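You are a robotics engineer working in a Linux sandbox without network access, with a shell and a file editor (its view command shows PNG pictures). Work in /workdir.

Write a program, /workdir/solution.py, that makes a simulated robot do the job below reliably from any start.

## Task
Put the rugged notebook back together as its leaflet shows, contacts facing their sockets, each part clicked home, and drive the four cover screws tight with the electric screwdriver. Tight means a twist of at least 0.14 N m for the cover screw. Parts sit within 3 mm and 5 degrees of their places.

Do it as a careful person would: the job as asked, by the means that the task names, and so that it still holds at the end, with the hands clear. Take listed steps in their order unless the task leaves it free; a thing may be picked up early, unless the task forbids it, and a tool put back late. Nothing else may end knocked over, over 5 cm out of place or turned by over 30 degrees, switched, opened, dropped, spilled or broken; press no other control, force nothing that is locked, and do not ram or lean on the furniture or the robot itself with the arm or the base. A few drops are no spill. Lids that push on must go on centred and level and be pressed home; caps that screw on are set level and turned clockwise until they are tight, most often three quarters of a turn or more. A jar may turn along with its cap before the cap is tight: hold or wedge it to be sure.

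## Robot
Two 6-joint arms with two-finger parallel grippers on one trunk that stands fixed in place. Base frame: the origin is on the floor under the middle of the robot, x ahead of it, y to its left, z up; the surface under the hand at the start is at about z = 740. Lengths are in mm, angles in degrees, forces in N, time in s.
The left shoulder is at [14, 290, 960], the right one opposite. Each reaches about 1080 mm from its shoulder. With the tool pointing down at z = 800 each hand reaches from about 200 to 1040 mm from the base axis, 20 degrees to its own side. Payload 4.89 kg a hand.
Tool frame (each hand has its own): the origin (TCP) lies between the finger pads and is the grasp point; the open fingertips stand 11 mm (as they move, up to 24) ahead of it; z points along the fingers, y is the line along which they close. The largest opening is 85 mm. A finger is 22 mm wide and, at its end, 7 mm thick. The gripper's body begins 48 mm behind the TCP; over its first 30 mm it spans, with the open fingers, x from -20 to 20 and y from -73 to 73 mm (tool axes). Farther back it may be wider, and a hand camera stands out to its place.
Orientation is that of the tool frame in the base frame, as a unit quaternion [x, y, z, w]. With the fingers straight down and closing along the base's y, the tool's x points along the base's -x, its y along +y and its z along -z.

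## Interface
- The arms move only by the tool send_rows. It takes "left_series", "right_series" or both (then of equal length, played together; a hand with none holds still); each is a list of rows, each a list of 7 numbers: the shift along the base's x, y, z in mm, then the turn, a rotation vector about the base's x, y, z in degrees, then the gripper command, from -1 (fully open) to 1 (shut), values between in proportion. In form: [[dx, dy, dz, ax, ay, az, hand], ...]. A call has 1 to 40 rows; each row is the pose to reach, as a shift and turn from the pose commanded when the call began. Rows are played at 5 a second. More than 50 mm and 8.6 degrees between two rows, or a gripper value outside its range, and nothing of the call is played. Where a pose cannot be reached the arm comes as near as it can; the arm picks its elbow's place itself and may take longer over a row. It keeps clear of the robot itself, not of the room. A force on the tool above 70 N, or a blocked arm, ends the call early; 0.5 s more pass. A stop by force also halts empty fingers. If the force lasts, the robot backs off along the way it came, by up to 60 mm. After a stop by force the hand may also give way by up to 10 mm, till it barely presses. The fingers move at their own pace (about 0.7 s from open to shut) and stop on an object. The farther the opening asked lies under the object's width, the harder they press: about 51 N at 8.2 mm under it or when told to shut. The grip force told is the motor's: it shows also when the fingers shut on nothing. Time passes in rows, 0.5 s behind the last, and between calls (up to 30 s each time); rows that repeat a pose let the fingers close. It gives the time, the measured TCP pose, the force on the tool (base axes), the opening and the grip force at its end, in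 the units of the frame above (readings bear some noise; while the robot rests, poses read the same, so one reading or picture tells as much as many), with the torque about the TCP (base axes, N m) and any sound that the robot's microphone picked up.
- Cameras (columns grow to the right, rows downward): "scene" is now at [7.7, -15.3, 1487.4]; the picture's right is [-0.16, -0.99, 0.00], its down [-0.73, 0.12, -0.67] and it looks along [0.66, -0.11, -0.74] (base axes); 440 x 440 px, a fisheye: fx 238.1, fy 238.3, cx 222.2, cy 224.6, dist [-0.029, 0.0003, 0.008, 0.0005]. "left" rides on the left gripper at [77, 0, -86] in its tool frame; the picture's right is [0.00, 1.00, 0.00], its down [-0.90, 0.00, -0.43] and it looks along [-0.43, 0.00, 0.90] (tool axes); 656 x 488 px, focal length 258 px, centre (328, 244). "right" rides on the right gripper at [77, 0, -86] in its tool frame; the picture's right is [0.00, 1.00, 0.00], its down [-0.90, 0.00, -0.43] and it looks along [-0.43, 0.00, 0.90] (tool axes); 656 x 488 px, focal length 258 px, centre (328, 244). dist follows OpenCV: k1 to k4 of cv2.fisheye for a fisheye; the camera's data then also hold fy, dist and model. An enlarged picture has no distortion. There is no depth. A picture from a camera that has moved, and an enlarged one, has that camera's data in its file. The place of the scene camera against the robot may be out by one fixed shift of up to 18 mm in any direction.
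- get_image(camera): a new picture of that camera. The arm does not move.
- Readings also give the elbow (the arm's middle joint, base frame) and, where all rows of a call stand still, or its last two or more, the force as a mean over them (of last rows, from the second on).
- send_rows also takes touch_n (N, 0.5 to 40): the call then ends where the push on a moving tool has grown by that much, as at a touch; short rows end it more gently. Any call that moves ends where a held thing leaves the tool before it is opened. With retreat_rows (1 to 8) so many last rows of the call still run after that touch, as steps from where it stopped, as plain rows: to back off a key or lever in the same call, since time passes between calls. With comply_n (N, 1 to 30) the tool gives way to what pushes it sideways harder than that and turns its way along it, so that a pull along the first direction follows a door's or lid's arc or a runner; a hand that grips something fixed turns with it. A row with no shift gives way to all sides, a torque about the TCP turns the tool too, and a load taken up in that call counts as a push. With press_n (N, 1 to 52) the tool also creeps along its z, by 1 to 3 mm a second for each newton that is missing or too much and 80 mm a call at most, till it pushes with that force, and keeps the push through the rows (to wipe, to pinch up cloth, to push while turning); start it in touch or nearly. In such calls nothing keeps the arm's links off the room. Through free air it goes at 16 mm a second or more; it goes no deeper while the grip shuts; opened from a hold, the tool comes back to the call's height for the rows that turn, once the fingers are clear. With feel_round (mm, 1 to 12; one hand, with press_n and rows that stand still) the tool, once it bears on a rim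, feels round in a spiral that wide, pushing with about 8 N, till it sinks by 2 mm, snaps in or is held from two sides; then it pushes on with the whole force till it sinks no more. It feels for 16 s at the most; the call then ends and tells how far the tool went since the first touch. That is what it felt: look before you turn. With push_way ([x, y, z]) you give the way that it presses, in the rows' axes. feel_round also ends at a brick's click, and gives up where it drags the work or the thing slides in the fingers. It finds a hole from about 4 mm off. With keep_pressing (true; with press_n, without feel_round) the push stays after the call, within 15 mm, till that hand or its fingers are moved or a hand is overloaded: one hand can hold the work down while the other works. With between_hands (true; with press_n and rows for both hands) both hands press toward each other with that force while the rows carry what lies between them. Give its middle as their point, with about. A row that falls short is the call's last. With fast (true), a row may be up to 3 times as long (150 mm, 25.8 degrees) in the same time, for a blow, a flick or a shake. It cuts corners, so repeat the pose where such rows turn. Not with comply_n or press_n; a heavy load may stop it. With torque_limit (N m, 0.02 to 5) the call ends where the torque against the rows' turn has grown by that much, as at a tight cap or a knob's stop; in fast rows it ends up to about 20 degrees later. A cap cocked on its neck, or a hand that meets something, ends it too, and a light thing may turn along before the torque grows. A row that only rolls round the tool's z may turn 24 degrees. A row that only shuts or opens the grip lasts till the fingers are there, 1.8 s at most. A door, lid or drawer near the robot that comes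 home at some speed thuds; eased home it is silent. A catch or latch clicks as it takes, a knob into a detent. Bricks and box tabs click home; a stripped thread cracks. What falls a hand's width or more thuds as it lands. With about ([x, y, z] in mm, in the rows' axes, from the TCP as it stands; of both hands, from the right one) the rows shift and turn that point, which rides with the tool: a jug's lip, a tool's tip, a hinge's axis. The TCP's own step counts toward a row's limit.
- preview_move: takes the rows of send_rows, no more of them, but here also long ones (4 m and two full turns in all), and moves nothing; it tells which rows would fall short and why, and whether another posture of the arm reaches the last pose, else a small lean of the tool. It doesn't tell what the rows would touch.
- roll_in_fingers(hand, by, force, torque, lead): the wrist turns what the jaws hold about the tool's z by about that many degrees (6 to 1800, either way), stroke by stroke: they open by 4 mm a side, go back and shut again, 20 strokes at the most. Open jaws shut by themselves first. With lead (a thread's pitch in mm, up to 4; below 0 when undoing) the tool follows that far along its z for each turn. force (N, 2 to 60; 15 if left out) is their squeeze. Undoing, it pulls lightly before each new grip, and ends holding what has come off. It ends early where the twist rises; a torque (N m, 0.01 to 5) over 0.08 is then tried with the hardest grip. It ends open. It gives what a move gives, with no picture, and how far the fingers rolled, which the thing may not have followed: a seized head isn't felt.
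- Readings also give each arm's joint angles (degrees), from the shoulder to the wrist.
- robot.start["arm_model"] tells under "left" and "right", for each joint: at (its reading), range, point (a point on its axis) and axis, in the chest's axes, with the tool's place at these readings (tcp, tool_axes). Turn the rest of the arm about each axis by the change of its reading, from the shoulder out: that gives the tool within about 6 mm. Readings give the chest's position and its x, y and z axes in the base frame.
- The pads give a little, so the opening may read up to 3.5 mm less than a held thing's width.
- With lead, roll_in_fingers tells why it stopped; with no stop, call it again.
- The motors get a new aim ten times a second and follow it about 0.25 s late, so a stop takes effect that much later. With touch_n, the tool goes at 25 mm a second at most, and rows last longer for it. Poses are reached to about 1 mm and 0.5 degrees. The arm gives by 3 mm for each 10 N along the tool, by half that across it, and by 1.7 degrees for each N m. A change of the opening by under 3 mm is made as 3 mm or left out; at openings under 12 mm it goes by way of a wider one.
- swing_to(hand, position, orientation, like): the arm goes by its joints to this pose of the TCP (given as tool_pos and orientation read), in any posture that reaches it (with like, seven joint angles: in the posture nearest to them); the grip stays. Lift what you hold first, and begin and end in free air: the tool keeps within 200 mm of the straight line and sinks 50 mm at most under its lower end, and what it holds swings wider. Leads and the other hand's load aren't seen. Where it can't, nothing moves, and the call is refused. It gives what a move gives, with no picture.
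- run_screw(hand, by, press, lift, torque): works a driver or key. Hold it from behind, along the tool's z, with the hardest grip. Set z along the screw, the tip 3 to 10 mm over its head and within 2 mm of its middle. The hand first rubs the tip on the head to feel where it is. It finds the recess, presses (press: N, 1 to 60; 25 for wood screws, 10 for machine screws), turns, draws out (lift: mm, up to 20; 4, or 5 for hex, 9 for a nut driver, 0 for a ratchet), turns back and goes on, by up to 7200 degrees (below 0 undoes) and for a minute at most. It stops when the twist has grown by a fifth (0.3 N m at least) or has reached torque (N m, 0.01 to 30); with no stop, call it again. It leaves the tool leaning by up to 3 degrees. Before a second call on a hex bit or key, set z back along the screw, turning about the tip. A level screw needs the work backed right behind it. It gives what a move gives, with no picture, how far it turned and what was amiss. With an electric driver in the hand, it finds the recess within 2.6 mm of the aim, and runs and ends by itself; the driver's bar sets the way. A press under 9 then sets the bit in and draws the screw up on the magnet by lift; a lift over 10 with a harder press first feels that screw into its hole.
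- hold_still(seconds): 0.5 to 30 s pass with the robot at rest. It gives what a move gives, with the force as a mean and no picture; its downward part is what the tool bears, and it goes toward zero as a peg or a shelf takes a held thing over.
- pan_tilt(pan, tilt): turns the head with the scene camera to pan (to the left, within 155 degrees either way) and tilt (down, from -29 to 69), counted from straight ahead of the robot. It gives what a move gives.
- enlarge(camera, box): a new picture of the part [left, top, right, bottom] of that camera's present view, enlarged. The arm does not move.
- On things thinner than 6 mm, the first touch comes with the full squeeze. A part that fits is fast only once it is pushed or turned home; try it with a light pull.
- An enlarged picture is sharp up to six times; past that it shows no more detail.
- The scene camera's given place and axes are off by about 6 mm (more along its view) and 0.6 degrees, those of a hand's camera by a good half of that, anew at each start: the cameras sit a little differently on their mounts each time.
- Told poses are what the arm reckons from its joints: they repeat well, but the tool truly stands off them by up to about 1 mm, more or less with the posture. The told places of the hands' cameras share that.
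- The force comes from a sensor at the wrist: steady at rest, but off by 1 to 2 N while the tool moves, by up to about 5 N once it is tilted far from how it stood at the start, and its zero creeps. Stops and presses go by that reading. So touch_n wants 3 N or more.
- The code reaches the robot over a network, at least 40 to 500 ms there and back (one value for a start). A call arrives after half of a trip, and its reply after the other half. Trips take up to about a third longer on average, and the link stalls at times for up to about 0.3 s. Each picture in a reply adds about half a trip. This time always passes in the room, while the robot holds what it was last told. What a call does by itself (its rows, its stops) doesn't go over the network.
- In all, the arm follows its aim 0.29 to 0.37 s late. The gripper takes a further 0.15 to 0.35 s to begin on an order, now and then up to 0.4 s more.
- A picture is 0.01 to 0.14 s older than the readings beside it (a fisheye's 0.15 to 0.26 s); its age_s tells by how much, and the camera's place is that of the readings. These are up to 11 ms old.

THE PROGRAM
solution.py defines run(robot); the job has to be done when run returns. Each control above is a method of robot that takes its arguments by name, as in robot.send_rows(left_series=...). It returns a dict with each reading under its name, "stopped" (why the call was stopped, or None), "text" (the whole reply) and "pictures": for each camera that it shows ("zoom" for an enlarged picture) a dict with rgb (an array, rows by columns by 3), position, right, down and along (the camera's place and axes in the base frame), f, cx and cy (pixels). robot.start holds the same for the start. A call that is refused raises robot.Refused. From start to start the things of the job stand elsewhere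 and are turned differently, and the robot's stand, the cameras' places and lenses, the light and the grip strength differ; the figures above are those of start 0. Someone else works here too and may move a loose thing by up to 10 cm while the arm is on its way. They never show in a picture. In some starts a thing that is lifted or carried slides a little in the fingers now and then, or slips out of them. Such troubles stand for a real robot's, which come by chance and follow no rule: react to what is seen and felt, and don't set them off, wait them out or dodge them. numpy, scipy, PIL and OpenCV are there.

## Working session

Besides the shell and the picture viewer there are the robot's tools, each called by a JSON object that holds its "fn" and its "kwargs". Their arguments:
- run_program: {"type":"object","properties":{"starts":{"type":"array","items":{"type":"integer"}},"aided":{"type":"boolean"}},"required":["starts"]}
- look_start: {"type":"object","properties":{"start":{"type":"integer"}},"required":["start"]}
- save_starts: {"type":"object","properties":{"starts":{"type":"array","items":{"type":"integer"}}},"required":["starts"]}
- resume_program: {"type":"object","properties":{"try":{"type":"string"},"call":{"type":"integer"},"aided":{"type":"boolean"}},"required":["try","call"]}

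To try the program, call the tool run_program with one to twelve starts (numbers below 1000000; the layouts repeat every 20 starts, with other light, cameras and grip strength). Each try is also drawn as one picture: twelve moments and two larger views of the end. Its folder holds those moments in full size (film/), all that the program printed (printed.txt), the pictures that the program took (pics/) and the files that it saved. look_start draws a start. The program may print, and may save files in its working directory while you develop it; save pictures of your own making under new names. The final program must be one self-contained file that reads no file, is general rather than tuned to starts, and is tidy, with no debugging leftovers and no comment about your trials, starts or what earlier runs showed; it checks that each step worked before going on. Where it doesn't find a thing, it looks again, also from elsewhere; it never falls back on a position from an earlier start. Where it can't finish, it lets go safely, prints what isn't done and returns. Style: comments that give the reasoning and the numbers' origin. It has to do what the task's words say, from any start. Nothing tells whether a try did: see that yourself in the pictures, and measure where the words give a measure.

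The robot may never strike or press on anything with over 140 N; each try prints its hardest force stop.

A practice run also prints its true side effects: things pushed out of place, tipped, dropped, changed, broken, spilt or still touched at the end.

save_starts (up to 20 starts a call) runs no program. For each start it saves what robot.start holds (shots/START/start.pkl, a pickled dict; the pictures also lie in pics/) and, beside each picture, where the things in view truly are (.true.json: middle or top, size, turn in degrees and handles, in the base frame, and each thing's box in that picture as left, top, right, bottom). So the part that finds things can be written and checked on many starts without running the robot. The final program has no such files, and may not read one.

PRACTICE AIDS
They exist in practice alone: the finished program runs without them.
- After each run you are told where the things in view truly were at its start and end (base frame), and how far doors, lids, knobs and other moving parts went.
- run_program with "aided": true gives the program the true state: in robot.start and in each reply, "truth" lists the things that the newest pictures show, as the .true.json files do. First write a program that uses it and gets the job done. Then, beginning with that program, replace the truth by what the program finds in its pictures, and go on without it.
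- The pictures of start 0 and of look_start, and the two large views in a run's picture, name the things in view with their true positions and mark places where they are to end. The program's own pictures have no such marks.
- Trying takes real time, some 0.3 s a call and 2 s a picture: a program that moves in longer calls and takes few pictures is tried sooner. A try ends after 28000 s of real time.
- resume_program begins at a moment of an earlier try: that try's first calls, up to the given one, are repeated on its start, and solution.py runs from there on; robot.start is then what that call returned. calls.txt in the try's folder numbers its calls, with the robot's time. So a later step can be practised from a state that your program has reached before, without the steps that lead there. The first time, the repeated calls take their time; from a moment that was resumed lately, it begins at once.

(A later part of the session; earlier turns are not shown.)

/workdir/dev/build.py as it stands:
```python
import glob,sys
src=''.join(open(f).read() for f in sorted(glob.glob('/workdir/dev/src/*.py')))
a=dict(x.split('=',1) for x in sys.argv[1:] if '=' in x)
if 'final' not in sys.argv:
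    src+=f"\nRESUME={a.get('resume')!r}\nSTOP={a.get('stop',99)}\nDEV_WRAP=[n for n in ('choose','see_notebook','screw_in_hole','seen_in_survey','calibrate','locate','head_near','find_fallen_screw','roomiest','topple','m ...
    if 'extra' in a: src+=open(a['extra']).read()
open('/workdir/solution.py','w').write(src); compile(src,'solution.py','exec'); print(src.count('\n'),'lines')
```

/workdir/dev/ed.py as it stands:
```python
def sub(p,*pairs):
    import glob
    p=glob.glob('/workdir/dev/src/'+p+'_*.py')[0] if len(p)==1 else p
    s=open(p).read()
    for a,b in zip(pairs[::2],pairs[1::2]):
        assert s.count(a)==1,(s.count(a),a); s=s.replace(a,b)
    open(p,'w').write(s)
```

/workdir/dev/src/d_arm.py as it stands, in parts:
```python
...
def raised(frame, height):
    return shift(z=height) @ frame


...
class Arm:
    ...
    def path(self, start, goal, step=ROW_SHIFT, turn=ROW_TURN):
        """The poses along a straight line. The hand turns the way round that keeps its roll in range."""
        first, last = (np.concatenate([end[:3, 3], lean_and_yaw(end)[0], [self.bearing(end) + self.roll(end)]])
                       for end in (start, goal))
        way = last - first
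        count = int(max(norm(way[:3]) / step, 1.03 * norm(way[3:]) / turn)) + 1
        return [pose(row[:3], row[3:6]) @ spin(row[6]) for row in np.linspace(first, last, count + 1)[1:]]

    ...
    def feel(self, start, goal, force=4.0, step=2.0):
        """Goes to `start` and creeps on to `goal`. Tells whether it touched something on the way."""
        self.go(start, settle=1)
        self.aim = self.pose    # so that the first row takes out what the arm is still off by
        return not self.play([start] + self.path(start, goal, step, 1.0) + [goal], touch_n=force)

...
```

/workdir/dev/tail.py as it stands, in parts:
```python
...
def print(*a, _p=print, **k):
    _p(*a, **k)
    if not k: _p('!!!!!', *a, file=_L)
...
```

```bash
cd /workdir; cp solution.py dev/solution_039.py; cat > solution.py <<'EOF'
import numpy as np
def run(robot):
    s = robot.start
    print(s['text'][-600:])
    def show(tag, r): print(tag, r['right_tool_pos'], r['right_wrist_force'], r['right_torque'], r['stopped'], [l for l in r['text'].split('\n') if l.startswith('heard')])
    show('start', s)
    show('still', robot.hold_still(seconds=1))
    for f in (6, 12, 12, 16):
        show(f'press{f}', robot.send_rows(right_series=[[0,0,0,0,0,0,1]]*5, press_n=f, keep_pressing=True))
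        for k in range(2): show('  hold', robot.hold_still(seconds=0.5))
EOF
grep -n "run_screw" runs/039_start20/calls.txt | cut -c1-200
```

```text
254:254 440.5 s run_screw
259:259 468.4 s run_screw
264:264 501.3 s run_screw
269:269 534.0 s run_screw
```

{"fn": "resume_program", "kwargs": {"try": "039_start20", "call": 254}}

```text
start 20: the program ran to its end; ended at 457 s after 13 calls; force stops 0; side effects: lap tools power is still touched; picture: runs/040_start20/film.png
truly, at the start (base frame, mm): short memory module middle [841.0, 93.0, 756.0], turned -94.0 degrees; tabbed hard disk middle [832.0, 223.0, 749.0], turned -82.0 degrees; flat battery pack middle [549.0, 237.0, 748.0], turned -91.0 degrees; modular optical drive middle [686.0, 190.0, 771.0], turned 160.0 degrees; vented base cover middle [641.0, -426.0, 747.0], turned -86.0 degrees; cover screw middle [850.0, -367.0, 752.0], turned -88.0 degrees; cover screw middle [851.0, -397.0, 752.0], turned -88.0 degrees; foam rib middle [841.0, 93.0, 747.0], turned -94.0 degrees; cooler fan middle [640.0, 405.0, 748.0], turned -90.0 degrees; rugged notebook middle [690.0, -120.0, 765.0], turned -90.0 degrees; heat sink middle [780.0, 405.0, 760.0], turned -90.0 degrees; boot stick middle [570.0, 460.0, 767.0], turned -90.0 degrees; leaflet middle [1023.0, 159.0, 873.0], turned -96.0 degrees; electric cross screwdriver middle [875.0, -170.0, 899.0], turned -88.0 degrees; stick holder middle [570.0, 460.0, 747.0], turned -90.0 degrees; blue screw stand middle [851.0, -412.0, 745.0], turned -88.0 degrees
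truly, at the end (base frame, mm): short memory module middle [637.0, -128.0, 766.0], turned -90.0 degrees; tabbed hard disk middle [639.0, -216.0, 767.0], turned -90.0 degrees; flat battery pack middle [745.0, -186.0, 766.0], turned -90.0 degrees; modular optical drive middle [690.0, -12.0, 772.0], turned 180.0 degrees; vented base cover middle [689.0, -185.0, 784.0], turned -90.0 degrees; cover screw middle [591.0, -102.0, 776.0], turned -87.0 degrees; cover screw middle [787.0, -268.0, 780.0], turned -84.0 degrees; cover screw middle [591.0, -268.0, 780.0], turned -88.0 degrees; electric cross screwdriver middle [591.0, -101.0, 934.0], turned -87.0 degrees; way bar (green end pushed in: it drives in; red: o middle [586.0, -102.0, 884.0], slid to 5.0 (shut -5.0, open 5.0); electric cross screwdriver shaft middle [591.0, -102.0, 830.0], turned to -2166.4 degrees (shut 0.0, open 360.0); rugged notebook middle [689.0, -120.0, 765.0], turned -90.0 degrees; boot stick middle [570.0, 460.0, 767.0], turned -90.0 degrees; processor middle [580.0, 560.0, 755.0], turned -90.0 degrees; processor rest middle [580.0, 560.0, 746.0], turned -90.0 degrees; stick holder middle [570.0, 460.0, 747.0], turned -90.0 degrees
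truly, parts that move: way bar (green end pushed in: it drives in; red: o slides from -5 (shut) to 5 (open) mm: 5 at the start, 5 to 5 on the way, 5 at the end; electric cross screwdriver shaft turns from 0 (shut) to 360 (open) degrees: 0 at the start, -2166.5 to 0 on the way, -2166.4 at the end
grip_force: 0.0
left_joint angles: [-40.5, -15.3, 0.0, 116.9, 101.9, 90.1, -40.4]
left_elbow: [-20.8, 342.1, 1370.0]
right_tool_pos: [590.6, -101.9, 976.2]
right_orientation: [-0.017, 1.0, -0.002, 0.002]
right_wrist_force: [0.6, -0.2, -5.7]
right_torque: [0.04, 0.1, 0.1]
right_width: 42.0
right_grip_force: 52.4
right_joint angles: [18.5, 19.1, 0.0, 92.5, 111.7, 90.2, 16.5]
right_elbow: [188.9, -369.0, 1361.9]
chest position: [-0.0, 0.0, 960.0]
chest axes: [[1.0, 0.0, -0.0001], [0.0, 1.0, 0.0], [0.0001, 0.0, 1.0]]
head pan, tilt: [0.0, 50.0]
heard: click
turned: 0.0
stopped: the twist has grown
start [590.6, -101.9, 976.2] [0.6, -0.2, -5.7] [0.04, 0.1, 0.1] the twist has grown ['heard: click']
still [590.6, -101.9, 976.3] [0.6, -0.3, -5.0] [0.04, 0.09, 0.08] None []
press6 [591.1, -101.7, 976.2] [-0.2, -0.6, 3.3] [-0.01, 0.26, 0.09] None []
  hold [591.1, -101.7, 976.2] [-0.5, -0.6, 3.8] [-0.02, 0.2, 0.23] None []
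  hold [590.4, -101.7, 976.2] [0.3, -0.8, 4.0] [0.01, 0.16, 0.21] None []
press12 [590.5, -101.5, 976.2] [0.1, -1.0, 8.8] [0.0, 0.22, 0.72] None ['heard: click']
  hold [590.6, -101.5, 976.1] [0.0, -1.1, 8.7] [-0.01, 0.21, 0.72] None []
  hold [590.6, -101.5, 976.1] [0.1, -0.7, 8.8] [-0.05, 0.21, 0.71] None []
press12 [590.6, -101.5, 976.1] [-0.2, -0.8, 8.9] [-0.04, 0.18, 0.69] None []
  hold [590.6, -101.5, 976.1] [0.0, -0.9, 8.8] [-0.02, 0.2, 0.68] None []
  hold [590.6, -101.5, 976.1] [0.2, -0.9, 8.8] [0.0, 0.23, 0.67] None []
press16 [590.8, -101.4, 976.1] [-0.3, -1.1, 13.0] [-0.05, 0.32, 0.66] None []
  hold [590.8, -101.4, 976.1] [-0.3, -1.0, 13.0] [-0.07, 0.3, 0.65] None []
  hold [590.8, -101.4, 976.1] [-0.5, -1.1, 12.9] [-0.05, 0.28, 0.65] None []
```

```bash
cd /workdir; python3 - <<'EOF'
import sys; sys.path.insert(0,'/workdir/dev')
from ed import sub
sub('e', "PATCH_HALF = 130 ", "PATCH_HALF = 145 ")
sub('f', "SCREW_GROUND = (-180, -365), (265, 120)", "SCREW_GROUND = (-180, -385), (265, 190)",
    "helper.feel(raised(rim, 6), raised(rim, -6))", "helper.feel(raised(rim, 6), raised(rim, -6), step=1)")
EOF
grep -n "PATCH_HALF" dev/src/*.py; cat dev/x/drop_screw.py; python3 dev/build.py
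```

```text
dev/src/e_bench.py:15:PATCH_HALF = 145    # of the squares of it that one enlarged picture from a hand resolves a screw in
dev/src/e_bench.py:136:        return [(arm.look(square(each, PATCH_HALF + 40, TABLE)), each) for each in square(middle, PATCH_HALF, TABLE)]
dev/src/e_bench.py:229:            fits = [search(view, thing, middle, PATCH_HALF + 10, thing.rest, AFLOAT) for view, middle in self.overlook(y)]
dev/src/f_job.py:203:                 for plain, pixel in changes(before, view, middle, PATCH_HALF + 5, TABLE, known)]

_rng = np.random.default_rng(int(time.time() * 1000) % 100000)
_plan = set(_rng.choice(4, 2, replace=False).tolist()); _count = [-1]; _armed = [False]
_grasp, _play = Arm.grasp, Arm.play
def _g(arm, piece, grip):
    _grasp(arm, piece, grip)
    if piece.name == 'screw': _count[0] += 1; _armed[0] = _count[0] in _plan
def _p(arm, poses, **o):
    if _armed[0] and arm.load and len(poses) >= 4 and not o and norm((poses[-1] - arm.aim)[:2, 3]) > 30:
        _armed[0] = False; k = int(_rng.integers(0, len(poses) - 1)); poses = poses + [poses[-1]] * 5; LOG('   INJECT drop at row', k)
        R = [[*(e[:3, 3] - arm.aim[:3, 3]), *rotation_vector(e @ inv(arm.aim)), 0.6 if k - 1 <= i < k + 2 else 1] for i, e in enumerate(poses)]
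        arm.call('send_rows', **{arm.side + '_series': np.round(R, 3).tolist()})
    return _play(arm, poses, **o)
Arm.grasp, Arm.play = _g, _p
_all = _steps
def _steps(job):
    for k, s in enumerate(_all(job)):
        if k not in (1, 2, 3, 4, 10): yield s
TRIES = 5
1545 lines
```

{"fn": "run_program", "kwargs": {"starts": [10,28,29,30,31,32,33,34,35,36,37,38], "aided": true}}

```text
start 10: the program ran to its end; ended at 678 s after 281 calls; force stops 1, the hardest at 70 N; side effects: none; picture: runs/041_start10/film.png
truly, at the start (base frame, mm): short memory module middle [742.0, 193.0, 756.0], turned -58.0 degrees; tabbed hard disk middle [714.0, 447.0, 749.0], turned -176.0 degrees; flat battery pack middle [419.0, 370.0, 748.0], turned -93.0 degrees; modular optical drive middle [552.0, 319.0, 771.0], turned 165.0 degrees; vented base cover middle [520.0, -297.0, 747.0], turned -88.0 degrees; cover screw middle [707.0, -128.0, 752.0], turned -96.0 degrees; cover screw middle [704.0, -158.0, 752.0], turned -96.0 degrees; cover screw middle [701.0, -188.0, 752.0], turned -96.0 degrees; cover screw middle [698.0, -218.0, 752.0], turned -96.0 degrees; foam block middle [553.0, 321.0, 749.0], turned -105.0 degrees; electric cross screwdriver middle [740.0, -23.0, 899.0], turned -82.0 degrees; way bar (green end pushed in: it drives in; red: o middle [735.0, -24.0, 848.0], slid to 5.0 (shut -5.0, open 5.0); blue screw stand middle [702.0, -173.0, 745.0], turned -96.0 degrees; foam rib middle [742.0, 193.0, 747.0], turned -58.0 degrees; electric cross screwdriver shaft middle [741.0, -23.0, 795.0], turned to 0.0 degrees (shut 0.0, open 360.0); rugged notebook middle [540.0, 30.0, 765.0], turned -90.0 degrees
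truly, at the end (base frame, mm): short memory module middle [487.0, 22.0, 766.0], turned -90.0 degrees; tabbed hard disk middle [489.0, -66.0, 767.0], turned -90.0 degrees; flat battery pack middle [595.0, -37.0, 766.0], turned -90.0 degrees; modular optical drive middle [541.0, 137.0, 772.0], turned 180.0 degrees; vented base cover middle [539.0, -35.0, 784.0], turned -90.0 degrees; cover screw middle [441.0, 48.0, 776.0], turned 162.0 degrees; cover screw middle [637.0, 47.0, 776.0], turned -97.0 degrees; cover screw middle [637.0, -119.0, 776.0], turned -101.0 degrees; cover screw middle [441.0, -118.0, 776.0], turned -98.0 degrees; boot stick middle [420.0, 610.0, 767.0], turned -90.0 degrees; stick holder middle [420.0, 610.0, 747.0], turned -90.0 degrees; cooler fan middle [490.0, 555.0, 748.0], turned -90.0 degrees; thumb nut middle [500.0, 650.0, 755.0], turned -90.0 degrees; processor middle [430.0, 710.0, 755.0], turned -90.0 degrees; thumb nut middle [500.0, 705.0, 755.0], turned -90.0 degrees; processor rest middle [430.0, 710.0, 746.0], turned -90.0 degrees
truly, parts that move: way bar (green end pushed in: it drives in; red: o slides from -5 (shut) to 5 (open) mm: 5 at the start, 5 to 5 on the way, 5 at the end; electric cross screwdriver shaft turns from 0 (shut) to 360 (open) degrees: 0 at the start, -8745.6 to 0 on the way, -8745.6 at the end
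The notebook is back together.

start 28: the program ran to its end; ended at 609 s after 318 calls; force stops 0; side effects: none; picture: runs/041_start28/film.png
truly, at the start (base frame, mm): short memory module middle [775.0, 78.0, 756.0], turned -89.0 degrees; tabbed hard disk middle [761.0, 282.0, 749.0], turned -17.0 degrees; flat battery pack middle [465.0, 313.0, 748.0], turned 88.0 degrees; modular optical drive middle [601.0, 215.0, 771.0], turned -168.0 degrees; vented base cover middle [571.0, -367.0, 747.0], turned -97.0 degrees; cover screw middle [793.0, -311.0, 752.0], turned -106.0 degrees; cover screw middle [785.0, -340.0, 752.0], turned -106.0 degrees; cover screw middle [776.0, -369.0, 752.0], turned -106.0 degrees; rugged notebook middle [590.0, -70.0, 765.0], turned -90.0 degrees; electric cross screwdriver middle [782.0, -180.0, 899.0], turned -78.0 degrees; foam rib middle [775.0, 78.0, 747.0], turned -89.0 degrees; way bar (green end pushed in: it drives in; red: o middle [778.0, -181.0, 848.0], slid to 5.0 (shut -5.0, open 5.0); electric cross screwdriver shaft middle [783.0, -180.0, 795.0], turned to 0.0 degrees (shut 0.0, open 360.0); tool block middle [783.0, -180.0, 775.0], turned -78.0 degrees; blue screw stand middle [781.0, -354.0, 745.0], turned -106.0 degrees; leaflet middle [957.0, 148.0, 873.0], turned -92.0 degrees
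truly, at the end (base frame, mm): short memory module middle [538.0, -78.0, 766.0], turned -90.0 degrees; tabbed hard disk middle [540.0, -166.0, 767.0], turned -90.0 degrees; flat battery pack middle [646.0, -136.0, 766.0], turned -90.0 degrees; modular optical drive middle [591.0, 37.0, 772.0], turned 180.0 degrees; vented base cover middle [590.0, -135.0, 784.0], turned -90.0 degrees; cover screw middle [688.0, -52.0, 776.0], turned -107.0 degrees; cover screw middle [688.0, -218.0, 776.0], turned -123.0 degrees; cover screw middle [492.0, -218.0, 776.0], turned -106.0 degrees; processor middle [480.0, 610.0, 755.0], turned -90.0 degrees; stick holder middle [470.0, 510.0, 747.0], turned -90.0 degrees; processor rest middle [480.0, 610.0, 746.0], turned -90.0 degrees; cooler fan middle [540.0, 455.0, 748.0], turned -90.0 degrees; long memory module middle [680.0, 572.0, 765.0], turned -90.0 degrees; long memory module middle [680.0, 546.0, 765.0], turned -90.0 degrees; long memory module middle [680.0, 598.0, 765.0], turned -90.0 degrees; long memory module middle [680.0, 624.0, 765.0], turned -90.0 degrees
truly, parts that move: way bar (green end pushed in: it drives in; red: o slides from -5 (shut) to 5 (open) mm: 5 at the start, 5 to 5 on the way, 5 at the end; electric cross screwdriver shaft turns from 0 (shut) to 360 (open) degrees: 0 at the start, -8753.3 to 0 on the way, -8753.3 at the end
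Trouble in fitting the battery: the battery slipped out of the fingers.
Trouble in fitting the base cover: the base cover slipped out of the fingers.
The notebook is back together.

start 29: the program ran to its end; ended at 609 s after 301 calls; force stops 0; side effects: none; picture: runs/041_start29/film.png
truly, at the start (base frame, mm): short memory module middle [638.0, 264.0, 756.0], turned -84.0 degrees; tabbed hard disk middle [655.0, 392.0, 749.0], turned 158.0 degrees; flat battery pack middle [355.0, 248.0, 748.0], turned 77.0 degrees; modular optical drive middle [507.0, 296.0, 771.0], turned 179.0 degrees; vented base cover middle [461.0, -319.0, 747.0], turned -80.0 degrees; cover screw middle [656.0, -263.0, 752.0], turned -72.0 degrees; cover screw middle [665.0, -291.0, 752.0], turned -72.0 degrees; cover screw middle [674.0, -320.0, 752.0], turned -72.0 degrees; cover screw middle [683.0, -348.0, 752.0], turned -72.0 degrees; electric cross screwdriver middle [681.0, -140.0, 899.0], turned -60.0 degrees; way bar (green end pushed in: it drives in; red: o middle [677.0, -142.0, 848.0], slid to 5.0 (shut -5.0, open 5.0); leaflet middle [842.0, 172.0, 873.0], turned -86.0 degrees; blue screw stand middle [669.0, -305.0, 745.0], turned -72.0 degrees; electric cross screwdriver shaft middle [681.0, -139.0, 795.0], turned to 0.0 degrees (shut 0.0, open 360.0); foam rib middle [638.0, 264.0, 747.0], turned -84.0 degrees; tool block middle [682.0, -139.0, 775.0], turned -60.0 degrees
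truly, at the end (base frame, mm): short memory module middle [438.0, -28.0, 766.0], turned -90.0 degrees; tabbed hard disk middle [440.0, -116.0, 767.0], turned -90.0 degrees; modular optical drive middle [491.0, 88.0, 772.0], turned 180.0 degrees; vented base cover middle [490.0, -85.0, 784.0], turned -90.0 degrees; cover screw middle [392.0, -168.0, 776.0], turned -73.0 degrees; cover screw middle [588.0, -168.0, 776.0], turned -73.0 degrees; boot stick middle [370.0, 560.0, 767.0], turned -90.0 degrees; cooler fan middle [440.0, 505.0, 748.0], turned -90.0 degrees; stick holder middle [370.0, 560.0, 747.0], turned -90.0 degrees; processor middle [380.0, 660.0, 755.0], turned -90.0 degrees; long memory module middle [580.0, 596.0, 765.0], turned -90.0 degrees; processor rest middle [380.0, 660.0, 746.0], turned -90.0 degrees; long memory module middle [580.0, 622.0, 765.0], turned -90.0 degrees; heat sink middle [580.0, 505.0, 760.0], turned -90.0 degrees; long memory module middle [580.0, 648.0, 765.0], turned -90.0 degrees; long memory module middle [580.0, 674.0, 765.0], turned -90.0 degrees
truly, parts that move: way bar (green end pushed in: it drives in; red: o slides from -5 (shut) to 5 (open) mm: 5 at the start, 5 to 5 on the way, 5 at the end; electric cross screwdriver shaft turns from 0 (shut) to 360 (open) degrees: 0 at the start, -8810.4 to 0 on the way, -8810.4 at the end
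Trouble in fitting the base cover: the base cover no longer lies where it was seen.
The notebook is back together.

start 30: the program ran to its end; ended at 541 s after 283 calls; force stops 0; side effects: none; picture: runs/041_start30/film.png
truly, at the start (base frame, mm): short memory module middle [742.0, 193.0, 756.0], turned -58.0 degrees; tabbed hard disk middle [714.0, 447.0, 749.0], turned -176.0 degrees; flat battery pack middle [419.0, 370.0, 748.0], turned -93.0 degrees; modular optical drive middle [552.0, 319.0, 771.0], turned 165.0 degrees; vented base cover middle [520.0, -297.0, 747.0], turned -88.0 degrees; cover screw middle [707.0, -128.0, 752.0], turned -96.0 degrees; cover screw middle [704.0, -158.0, 752.0], turned -96.0 degrees; cover screw middle [701.0, -188.0, 752.0], turned -96.0 degrees; cover screw middle [698.0, -218.0, 752.0], turned -96.0 degrees; electric cross screwdriver middle [740.0, -23.0, 899.0], turned -82.0 degrees; rugged notebook middle [540.0, 30.0, 765.0], turned -90.0 degrees; way bar (green end pushed in: it drives in; red: o middle [735.0, -24.0, 848.0], slid to 5.0 (shut -5.0, open 5.0); blue screw stand middle [702.0, -173.0, 745.0], turned -96.0 degrees; foam rib middle [742.0, 193.0, 747.0], turned -58.0 degrees; electric cross screwdriver shaft middle [741.0, -23.0, 795.0], turned to 0.0 degrees (shut 0.0, open 360.0); tool block middle [741.0, -23.0, 775.0], turned -82.0 degrees
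truly, at the end (base frame, mm): short memory module middle [488.0, 22.0, 766.0], turned -90.0 degrees; tabbed hard disk middle [490.0, -66.0, 767.0], turned -90.0 degrees; flat battery pack middle [596.0, -36.0, 766.0], turned -90.0 degrees; modular optical drive middle [541.0, 137.0, 772.0], turned 180.0 degrees; vented base cover middle [540.0, -35.0, 784.0], turned -90.0 degrees; cover screw middle [638.0, 48.0, 776.0], turned 172.0 degrees; cover screw middle [442.0, -118.0, 776.0], turned -98.0 degrees; cover screw middle [638.0, -118.0, 776.0], turned -96.0 degrees; cover screw middle [442.0, 48.0, 776.0], turned -108.0 degrees; boot stick middle [420.0, 610.0, 767.0], turned -90.0 degrees; stick holder middle [420.0, 610.0, 747.0], turned -90.0 degrees; cooler fan middle [490.0, 555.0, 748.0], turned -90.0 degrees; thumb nut middle [500.0, 650.0, 755.0], turned -90.0 degrees; processor middle [430.0, 710.0, 755.0], turned -90.0 degrees; processor rest middle [430.0, 710.0, 746.0], turned -90.0 degrees; heat sink middle [630.0, 555.0, 760.0], turned -90.0 degrees
truly, parts that move: way bar (green end pushed in: it drives in; red: o slides from -5 (shut) to 5 (open) mm: 5 at the start, 5 to 5 on the way, 5 at the end; electric cross screwdriver shaft turns from 0 (shut) to 360 (open) degrees: 0 at the start, -8745.3 to 0 on the way, -8745.3 at the end
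The notebook is back together.

start 31: the program ran to its end; ended at 670 s after 283 calls; force stops 0; side effects: none; picture: runs/041_start31/film.png
truly, at the start (base frame, mm): short memory module middle [716.0, 63.0, 756.0], turned -93.0 degrees; tabbed hard disk middle [682.0, 297.0, 749.0], turned -85.0 degrees; flat battery pack middle [430.0, 268.0, 748.0], turned -82.0 degrees; modular optical drive middle [555.0, 272.0, 771.0], turned -175.0 degrees; vented base cover middle [518.0, -396.0, 747.0], turned -92.0 degrees; cover screw middle [695.0, -209.0, 752.0], turned -75.0 degrees; cover screw middle [702.0, -238.0, 752.0], turned -75.0 degrees; cover screw middle [710.0, -267.0, 752.0], turned -75.0 degrees; cover screw middle [718.0, -296.0, 752.0], turned -75.0 degrees; foam rib middle [716.0, 63.0, 747.0], turned -93.0 degrees; rugged notebook middle [540.0, -70.0, 765.0], turned -90.0 degrees; electric cross screwdriver middle [734.0, -78.0, 899.0], turned -87.0 degrees; blue screw stand middle [706.0, -252.0, 745.0], turned -75.0 degrees; way bar (green end pushed in: it drives in; red: o middle [729.0, -78.0, 848.0], slid to 5.0 (shut -5.0, open 5.0); electric cross screwdriver shaft middle [735.0, -78.0, 795.0], turned to 0.0 degrees (shut 0.0, open 360.0); tool block middle [735.0, -78.0, 775.0], turned -87.0 degrees
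truly, at the end (base frame, mm): short memory module middle [488.0, -78.0, 766.0], turned -90.0 degrees; tabbed hard disk middle [490.0, -166.0, 767.0], turned -90.0 degrees; flat battery pack middle [596.0, -136.0, 766.0], turned -90.0 degrees; modular optical drive middle [541.0, 38.0, 772.0], turned -180.0 degrees; vented base cover middle [540.0, -135.0, 784.0], turned -90.0 degrees; cover screw middle [638.0, -52.0, 776.0], turned -75.0 degrees; cover screw middle [638.0, -218.0, 776.0], turned -90.0 degrees; cover screw middle [442.0, -218.0, 776.0], turned -94.0 degrees; cover screw middle [442.0, -52.0, 776.0], turned -93.0 degrees; boot stick middle [420.0, 510.0, 767.0], turned -90.0 degrees; processor middle [430.0, 610.0, 755.0], turned -90.0 degrees; thumb nut middle [500.0, 550.0, 755.0], turned -90.0 degrees; stick holder middle [420.0, 510.0, 747.0], turned -90.0 degrees; processor rest middle [430.0, 610.0, 746.0], turned -90.0 degrees; cooler fan middle [490.0, 455.0, 748.0], turned -90.0 degrees; long memory module middle [630.0, 572.0, 765.0], turned -90.0 degrees
truly, parts that move: way bar (green end pushed in: it drives in; red: o slides from -5 (shut) to 5 (open) mm: 5 at the start, 5 to 5 on the way, 5 at the end; electric cross screwdriver shaft turns from 0 (shut) to 360 (open) degrees: 0 at the start, -8921.3 to 0 on the way, -8921.3 at the end
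The notebook is back together.

start 32: the program ran to its end; ended at 664 s after 293 calls; force stops 0; side effects: none; picture: runs/041_start32/film.png
truly, at the start (base frame, mm): short memory module middle [832.0, 208.0, 756.0], turned -97.0 degrees; tabbed hard disk middle [845.0, 306.0, 749.0], turned -92.0 degrees; flat battery pack middle [587.0, 380.0, 748.0], turned -93.0 degrees; modular optical drive middle [703.0, 271.0, 771.0], turned -176.0 degrees; vented base cover middle [656.0, -325.0, 747.0], turned -82.0 degrees; cover screw middle [938.0, -290.0, 752.0], turned -95.0 degrees; foam block middle [703.0, 274.0, 749.0], turned -86.0 degrees; cooler fan middle [640.0, 505.0, 748.0], turned -90.0 degrees; foam rib middle [832.0, 208.0, 747.0], turned -97.0 degrees; boot stick middle [570.0, 560.0, 767.0], turned -90.0 degrees; heat sink middle [780.0, 505.0, 760.0], turned -90.0 degrees; stick holder middle [570.0, 560.0, 747.0], turned -90.0 degrees; rugged notebook middle [690.0, -20.0, 765.0], turned -90.0 degrees; thumb nut middle [650.0, 600.0, 755.0], turned -90.0 degrees; electric cross screwdriver middle [909.0, -97.0, 899.0], turned -97.0 degrees
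truly, at the end (base frame, mm): short memory module middle [638.0, -29.0, 766.0], turned -90.0 degrees; tabbed hard disk middle [640.0, -117.0, 767.0], turned -90.0 degrees; flat battery pack middle [746.0, -87.0, 766.0], turned -90.0 degrees; modular optical drive middle [691.0, 87.0, 772.0], turned -180.0 degrees; vented base cover middle [690.0, -86.0, 784.0], turned -90.0 degrees; cover screw middle [592.0, -169.0, 776.0], turned 168.0 degrees; cover screw middle [592.0, -3.0, 776.0], turned 105.0 degrees; boot stick middle [570.0, 560.0, 767.0], turned -90.0 degrees; stick holder middle [570.0, 560.0, 747.0], turned -90.0 degrees; processor middle [580.0, 660.0, 755.0], turned -90.0 degrees; processor rest middle [580.0, 660.0, 746.0], turned -90.0 degrees; thumb nut middle [650.0, 600.0, 755.0], turned -90.0 degrees; cooler fan middle [640.0, 505.0, 748.0], turned -90.0 degrees; thumb nut middle [650.0, 655.0, 755.0], turned -90.0 degrees
truly, parts that move: way bar (green end pushed in: it drives in; red: o slides from -5 (shut) to 5 (open) mm: 5 at the start, 5 to 5 on the way, 5 at the end; electric cross screwdriver shaft turns from 0 (shut) to 360 (open) degrees: 0 at the start, -12619.1 to 0 on the way, -12619.1 at the end
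The notebook is back together.

start 33: the program ran to its end; ended at 206 s after 124 calls; force stops 2, the hardest at 70 N; side effects: none; picture: runs/041_start33/film.png
truly, at the start (base frame, mm): short memory module middle [792.0, 99.0, 756.0], turned -70.0 degrees; tabbed hard disk middle [784.0, 277.0, 749.0], turned 74.0 degrees; flat battery pack middle [478.0, 222.0, 748.0], turned -79.0 degrees; modular optical drive middle [618.0, 229.0, 771.0], turned -180.0 degrees; vented base cover middle [543.0, -389.0, 747.0], turned -86.0 degrees; cover screw middle [747.0, -327.0, 752.0], turned -87.0 degrees; cover screw middle [749.0, -357.0, 752.0], turned -87.0 degrees; foam block middle [618.0, 232.0, 749.0], turned -90.0 degrees; foam rib middle [792.0, 99.0, 747.0], turned -70.0 degrees; electric cross screwdriver middle [799.0, -165.0, 899.0], turned -72.0 degrees; rugged notebook middle [590.0, -70.0, 765.0], turned -90.0 degrees; way bar (green end pushed in: it drives in; red: o middle [794.0, -166.0, 848.0], slid to 5.0 (shut -5.0, open 5.0); leaflet middle [959.0, 150.0, 873.0], turned -91.0 degrees; blue screw stand middle [750.0, -372.0, 745.0], turned -87.0 degrees; heat sink middle [680.0, 455.0, 760.0], turned -90.0 degrees; electric cross screwdriver shaft middle [800.0, -165.0, 795.0], turned to 0.0 degrees (shut 0.0, open 360.0)
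truly, at the end (base frame, mm): short memory module middle [549.0, -56.0, 766.0], turned -92.0 degrees; tabbed hard disk middle [784.0, 277.0, 749.0], turned 74.0 degrees; flat battery pack middle [478.0, 222.0, 748.0], turned -79.0 degrees; modular optical drive middle [618.0, 229.0, 771.0], turned -180.0 degrees; vented base cover middle [543.0, -389.0, 747.0], turned -86.0 degrees; cover screw middle [747.0, -327.0, 752.0], turned -87.0 degrees; cover screw middle [749.0, -357.0, 752.0], turned -87.0 degrees; boot stick middle [470.0, 510.0, 767.0], turned -90.0 degrees; processor middle [480.0, 610.0, 755.0], turned -90.0 degrees; stick holder middle [470.0, 510.0, 747.0], turned -90.0 degrees; processor rest middle [480.0, 610.0, 746.0], turned -90.0 degrees; thumb nut middle [550.0, 550.0, 755.0], turned -90.0 degrees; cooler fan middle [540.0, 455.0, 748.0], turned -90.0 degrees; long memory module middle [680.0, 546.0, 765.0], turned -90.0 degrees; long memory module middle [680.0, 572.0, 765.0], turned -90.0 degrees; long memory module middle [680.0, 598.0, 765.0], turned -90.0 degrees
truly, parts that move: way bar (green end pushed in: it drives in; red: o slides from -5 (shut) to 5 (open) mm: 5 at the start, 5 to 5 on the way, 5 at the end; electric cross screwdriver shaft turns from 0 (shut) to 360 (open) degrees: 0 at the start, 0 to 0 on the way, 0 at the end
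Trouble in fitting the memory module: the memory module slipped out of the fingers.
Trouble in fitting the memory module: the memory module slipped out of the fingers.
Trouble in fitting the memory module: the fingers came down on something beside the memory module.
Trouble in fitting the memory module: the arm was stopped on its way.
Trouble in fitting the memory module: the fingers came down on something beside the memory module.
Trouble in fitting the memory module: the fingers came down on something beside the memory module.
Trouble in fitting the memory module: the fingers came down on something beside the memory module.
Trouble in fitting the memory module: the arm was stopped on its way.
Not done: fitting the memory module; fitting the hard disk; fitting the battery; fitting the optical drive; fitting the base cover; setting screw 1 in its hole; setting screw 2 in its hole; setting screw 3 in its hole; setting screw 4 in its hole; driving the screws and putting the screwdriver back.

start 34: the program ran to its end; ended at 613 s after 314 calls; force stops 0; side effects: none; picture: runs/041_start34/film.png
truly, at the start (base frame, mm): short memory module middle [770.0, 257.0, 756.0], turned -69.0 degrees; tabbed hard disk middle [780.0, 415.0, 749.0], turned 148.0 degrees; flat battery pack middle [488.0, 333.0, 748.0], turned 85.0 degrees; modular optical drive middle [605.0, 382.0, 771.0], turned 180.0 degrees; vented base cover middle [556.0, -225.0, 747.0], turned -93.0 degrees; cover screw middle [768.0, -150.0, 752.0], turned -59.0 degrees; cover screw middle [783.0, -175.0, 752.0], turned -59.0 degrees; cover screw middle [798.0, -201.0, 752.0], turned -59.0 degrees; cover screw middle [814.0, -227.0, 752.0], turned -59.0 degrees; yellow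 power plug middle [795.0, -445.0, 745.0], turned -90.0 degrees; blue screw stand middle [791.0, -188.0, 745.0], turned -59.0 degrees; yellow power lead middle [690.0, -505.0, 743.0]; electric cross screwdriver middle [773.0, -14.0, 899.0], turned -83.0 degrees; way bar (green end pushed in: it drives in; red: o middle [769.0, -15.0, 848.0], slid to 5.0 (shut -5.0, open 5.0); yellow power plug middle [795.0, -565.0, 745.0], turned -90.0 degrees; electric cross screwdriver shaft middle [774.0, -14.0, 795.0], turned to 0.0 degrees (shut 0.0, open 360.0)
truly, at the end (base frame, mm): short memory module middle [538.0, 71.0, 766.0], turned -90.0 degrees; tabbed hard disk middle [539.0, -17.0, 767.0], turned -90.0 degrees; flat battery pack middle [645.0, 13.0, 766.0], turned -90.0 degrees; modular optical drive middle [591.0, 187.0, 772.0], turned 180.0 degrees; vented base cover middle [589.0, 14.0, 784.0], turned -90.0 degrees; cover screw middle [491.0, -69.0, 776.0], turned -78.0 degrees; boot stick middle [470.0, 660.0, 767.0], turned -90.0 degrees; stick holder middle [470.0, 660.0, 747.0], turned -90.0 degrees; cooler fan middle [540.0, 605.0, 748.0], turned -90.0 degrees; thumb nut middle [550.0, 700.0, 755.0], turned -90.0 degrees; processor middle [480.0, 760.0, 755.0], turned -90.0 degrees; processor rest middle [480.0, 760.0, 746.0], turned -90.0 degrees; thumb nut middle [550.0, 755.0, 755.0], turned -90.0 degrees; heat sink middle [680.0, 605.0, 760.0], turned -90.0 degrees; foam block middle [605.0, 385.0, 749.0], turned -90.0 degrees; long memory module middle [680.0, 696.0, 765.0], turned -90.0 degrees
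truly, parts that move: way bar (green end pushed in: it drives in; red: o slides from -5 (shut) to 5 (open) mm: 5 at the start, 5 to 5 on the way, 5 at the end; electric cross screwdriver shaft turns from 0 (shut) to 360 (open) degrees: 0 at the start, -8815.8 to 0 on the way, -8815.8 at the end
Trouble in fitting the hard disk: the hard disk slipped out of the fingers.
Trouble in fitting the hard disk: the hard disk slipped out of the fingers.
The notebook is back together.

start 35: the program ran to its end; ended at 542 s after 281 calls; force stops 0; side effects: none; picture: runs/041_start35/film.png
truly, at the start (base frame, mm): short memory module middle [698.0, 218.0, 756.0], turned -96.0 degrees; tabbed hard disk middle [691.0, 352.0, 749.0], turned -116.0 degrees; flat battery pack middle [444.0, 255.0, 748.0], turned -92.0 degrees; modular optical drive middle [555.0, 282.0, 771.0], turned -180.0 degrees; vented base cover middle [505.0, -320.0, 747.0], turned -94.0 degrees; cover screw middle [729.0, -206.0, 752.0], turned -94.0 degrees; cover screw middle [727.0, -236.0, 752.0], turned -94.0 degrees; cover screw middle [725.0, -266.0, 752.0], turned -94.0 degrees; cover screw middle [722.0, -295.0, 752.0], turned -94.0 degrees; foam rib middle [698.0, 218.0, 747.0], turned -96.0 degrees; electric cross screwdriver middle [713.0, 7.0, 899.0], turned -91.0 degrees; leaflet middle [877.0, 167.0, 873.0], turned -92.0 degrees; way bar (green end pushed in: it drives in; red: o middle [709.0, 7.0, 848.0], slid to 5.0 (shut -5.0, open 5.0); blue screw stand middle [726.0, -251.0, 745.0], turned -94.0 degrees; electric cross screwdriver shaft middle [714.0, 7.0, 795.0], turned to 0.0 degrees (shut 0.0, open 360.0); yellow power plug middle [745.0, -545.0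, 745.0], turned -90.0 degrees
truly, at the end (base frame, mm): short memory module middle [488.0, -28.0, 766.0], turned -90.0 degrees; tabbed hard disk middle [490.0, -116.0, 767.0], turned -90.0 degrees; flat battery pack middle [596.0, -86.0, 766.0], turned -90.0 degrees; modular optical drive middle [541.0, 88.0, 772.0], turned 180.0 degrees; vented base cover middle [540.0, -85.0, 784.0], turned -90.0 degrees; cover screw middle [442.0, -168.0, 776.0], turned -95.0 degrees; boot stick middle [420.0, 560.0, 767.0], turned -90.0 degrees; thumb nut middle [500.0, 600.0, 755.0], turned -90.0 degrees; stick holder middle [420.0, 560.0, 747.0], turned -90.0 degrees; processor middle [430.0, 660.0, 755.0], turned -90.0 degrees; cooler fan middle [490.0, 505.0, 748.0], turned -90.0 degrees; processor rest middle [430.0, 660.0, 746.0], turned -90.0 degrees; long memory module middle [630.0, 596.0, 765.0], turned -90.0 degrees; long memory module middle [630.0, 622.0, 765.0], turned -90.0 degrees; heat sink middle [630.0, 505.0, 760.0], turned -90.0 degrees; long memory module middle [630.0, 648.0, 765.0], turned -90.0 degrees
truly, parts that move: way bar (green end pushed in: it drives in; red: o slides from -5 (shut) to 5 (open) mm: 5 at the start, 5 to 5 on the way, 5 at the end; electric cross screwdriver shaft turns from 0 (shut) to 360 (open) degrees: 0 at the start, -8743.2 to 0 on the way, -8743.2 at the end
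The notebook is back together.

start 36: the program ran to its end; ended at 618 s after 283 calls; force stops 0; side effects: none; picture: runs/041_start36/film.png
truly, at the start (base frame, mm): short memory module middle [820.0, 288.0, 756.0], turned -84.0 degrees; tabbed hard disk middle [803.0, 445.0, 749.0], turned 39.0 degrees; flat battery pack middle [517.0, 369.0, 748.0], turned 76.0 degrees; modular optical drive middle [652.0, 347.0, 771.0], turned 172.0 degrees; vented base cover middle [611.0, -254.0, 747.0], turned -105.0 degrees; cover screw middle [813.0, -139.0, 752.0], turned -81.0 degrees; rugged notebook middle [640.0, 80.0, 765.0], turned -90.0 degrees; yellow power lead middle [740.0, -505.0, 743.0]; blue screw stand middle [820.0, -183.0, 745.0], turned -81.0 degrees; yellow power plug middle [845.0, -445.0, 745.0], turned -90.0 degrees; electric cross screwdriver middle [852.0, -20.0, 899.0], turned -71.0 degrees; foam rib middle [820.0, 288.0, 747.0], turned -84.0 degrees; way bar (green end pushed in: it drives in; red: o middle [847.0, -22.0, 848.0], slid to 5.0 (shut -5.0, open 5.0); yellow power plug middle [845.0, -565.0, 745.0], turned -90.0 degrees; electric cross screwdriver shaft middle [852.0, -20.0, 795.0], turned to 0.0 degrees (shut 0.0, open 360.0)
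truly, at the end (base frame, mm): short memory module middle [588.0, 72.0, 766.0], turned -90.0 degrees; tabbed hard disk middle [590.0, -16.0, 767.0], turned -90.0 degrees; flat battery pack middle [696.0, 14.0, 766.0], turned -90.0 degrees; modular optical drive middle [641.0, 188.0, 772.0], turned 180.0 degrees; vented base cover middle [640.0, 15.0, 784.0], turned -90.0 degrees; cover screw middle [542.0, -68.0, 776.0], turned -94.0 degrees; stick holder middle [520.0, 660.0, 747.0], turned -90.0 degrees; cooler fan middle [590.0, 605.0, 748.0], turned -90.0 degrees; thumb nut middle [600.0, 700.0, 755.0], turned -90.0 degrees; processor middle [530.0, 760.0, 755.0], turned -90.0 degrees; processor rest middle [530.0, 760.0, 746.0], turned -90.0 degrees; heat sink middle [730.0, 605.0, 760.0], turned -90.0 degrees; foam block middle [653.0, 349.0, 749.0], turned -98.0 degrees; long memory module middle [730.0, 696.0, 765.0], turned -90.0 degrees; yellow power lead middle [740.0, -505.0, 743.0]; long memory module middle [730.0, 722.0, 765.0], turned -90.0 degrees
truly, parts that move: way bar (green end pushed in: it drives in; red: o slides from -5 (shut) to 5 (open) mm: 5 at the start, 5 to 5 on the way, 5 at the end; electric cross screwdriver shaft turns from 0 (shut) to 360 (open) degrees: 0 at the start, -9101.2 to 0 on the way, -9101.2 at the end
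The notebook is back together.

start 37: the program ran to its end; ended at 584 s after 278 calls; force stops 0; side effects: none; picture: runs/041_start37/film.png
truly, at the start (base frame, mm): short memory module middle [773.0, 136.0, 756.0], turned -102.0 degrees; tabbed hard disk middle [762.0, 331.0, 749.0], turned -95.0 degrees; flat battery pack middle [460.0, 241.0, 748.0], turned -97.0 degrees; modular optical drive middle [616.0, 222.0, 771.0], turned 178.0 degrees; vented base cover middle [541.0, -387.0, 747.0], turned -88.0 degrees; foam rib middle [773.0, 136.0, 747.0], turned -102.0 degrees; leaflet middle [963.0, 191.0, 873.0], turned -91.0 degrees; heat sink middle [680.0, 455.0, 760.0], turned -90.0 degrees; rugged notebook middle [590.0, -70.0, 765.0], turned -90.0 degrees; blue screw stand middle [705.0, -327.0, 745.0], turned -77.0 degrees; yellow power lead middle [690.0, -655.0, 743.0]; electric cross screwdriver middle [798.0, -174.0, 899.0], turned -79.0 degrees; cooler fan middle [540.0, 455.0, 748.0], turned -90.0 degrees; yellow power plug middle [795.0, -595.0, 745.0], turned -90.0 degrees; way bar (green end pushed in: it drives in; red: o middle [794.0, -175.0, 848.0], slid to 5.0 (shut -5.0, open 5.0); long memory module middle [680.0, 546.0, 765.0], turned -90.0 degrees
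truly, at the end (base frame, mm): short memory module middle [538.0, -78.0, 766.0], turned -90.0 degrees; tabbed hard disk middle [540.0, -166.0, 767.0], turned -90.0 degrees; modular optical drive middle [591.0, 37.0, 772.0], turned -180.0 degrees; vented base cover middle [590.0, -135.0, 784.0], turned -90.0 degrees; cover screw middle [492.0, -218.0, 776.0], turned -74.0 degrees; processor middle [480.0, 610.0, 755.0], turned -90.0 degrees; stick holder middle [470.0, 510.0, 747.0], turned -90.0 degrees; processor rest middle [480.0, 610.0, 746.0], turned -90.0 degrees; thumb nut middle [550.0, 550.0, 755.0], turned -90.0 degrees; cooler fan middle [540.0, 455.0, 748.0], turned -90.0 degrees; long memory module middle [680.0, 546.0, 765.0], turned -90.0 degrees; long memory module middle [680.0, 572.0, 765.0], turned -90.0 degrees; long memory module middle [680.0, 598.0, 765.0], turned -90.0 degrees; long memory module middle [680.0, 624.0, 765.0], turned -90.0 degrees; memory holder middle [680.0, 585.0, 746.0], turned -90.0 degrees; heat sink middle [680.0, 455.0, 760.0], turned -90.0 degrees
truly, parts that move: way bar (green end pushed in: it drives in; red: o slides from -5 (shut) to 5 (open) mm: 5 at the start, 5 to 5 on the way, 5 at the end; electric cross screwdriver shaft turns from 0 (shut) to 360 (open) degrees: 0 at the start, -8901.7 to 0 on the way, -8901.7 at the end
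The notebook is back together.

start 38: the program ran to its end; ended at 734 s after 380 calls; force stops 0; side effects: none; picture: runs/041_start38/film.png
truly, at the start (base frame, mm): short memory module middle [887.0, 90.0, 756.0], turned -97.0 degrees; tabbed hard disk middle [862.0, -40.0, 749.0], turned 92.0 degrees; flat battery pack middle [568.0, 158.0, 748.0], turned -74.0 degrees; modular optical drive middle [706.0, 149.0, 771.0], turned 174.0 degrees; vented base cover middle [689.0, -432.0, 747.0], turned -177.0 degrees; rugged notebook middle [690.0, -120.0, 765.0], turned -90.0 degrees; electric cross screwdriver middle [923.0, -222.0, 899.0], turned -90.0 degrees; way bar (green end pushed in: it drives in; red: o middle [919.0, -222.0, 848.0], slid to 5.0 (shut -5.0, open 5.0)
truly, at the end (base frame, mm): short memory module middle [638.0, -128.0, 766.0], turned -90.0 degrees; tabbed hard disk middle [640.0, -216.0, 767.0], turned -90.0 degrees; flat battery pack middle [746.0, -187.0, 766.0], turned -90.0 degrees; modular optical drive middle [691.0, -13.0, 772.0], turned 180.0 degrees; vented base cover middle [690.0, -185.0, 784.0], turned -90.0 degrees; cover screw middle [592.0, -268.0, 776.0], turned 63.0 degrees; cover screw middle [592.0, -102.0, 776.0], turned -91.0 degrees; boot stick middle [570.0, 460.0, 767.0], turned -90.0 degrees; processor middle [580.0, 560.0, 755.0], turned -90.0 degrees; processor rest middle [580.0, 560.0, 746.0], turned -90.0 degrees; stick holder middle [570.0, 460.0, 747.0], turned -90.0 degrees; thumb nut middle [650.0, 555.0, 755.0], turned -90.0 degrees; thumb nut middle [650.0, 500.0, 755.0], turned -90.0 degrees; cooler fan middle [640.0, 405.0, 748.0], turned -90.0 degrees; long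 memory module middle [780.0, 548.0, 765.0], turned -90.0 degrees; long memory module middle [780.0, 574.0, 765.0], turned -90.0 degrees
truly, parts that move: way bar (green end pushed in: it drives in; red: o slides from -5 (shut) to 5 (open) mm: 5 at the start, 5 to 5 on the way, 5 at the end; electric cross screwdriver shaft turns from 0 (shut) to 360 (open) degrees: 0 at the start, -8776.8 to 0 on the way, -8776.8 at the end
Trouble in fitting the hard disk: the fingers did not close on the hard disk.
Trouble in fitting the hard disk: the hard disk slipped out of the fingers.
Trouble in setting screw 1 in its hole: the screw slipped out of the fingers.
Trouble in setting screw 2 in its hole: the screw slipped out of the fingers.
The notebook is back together.
```

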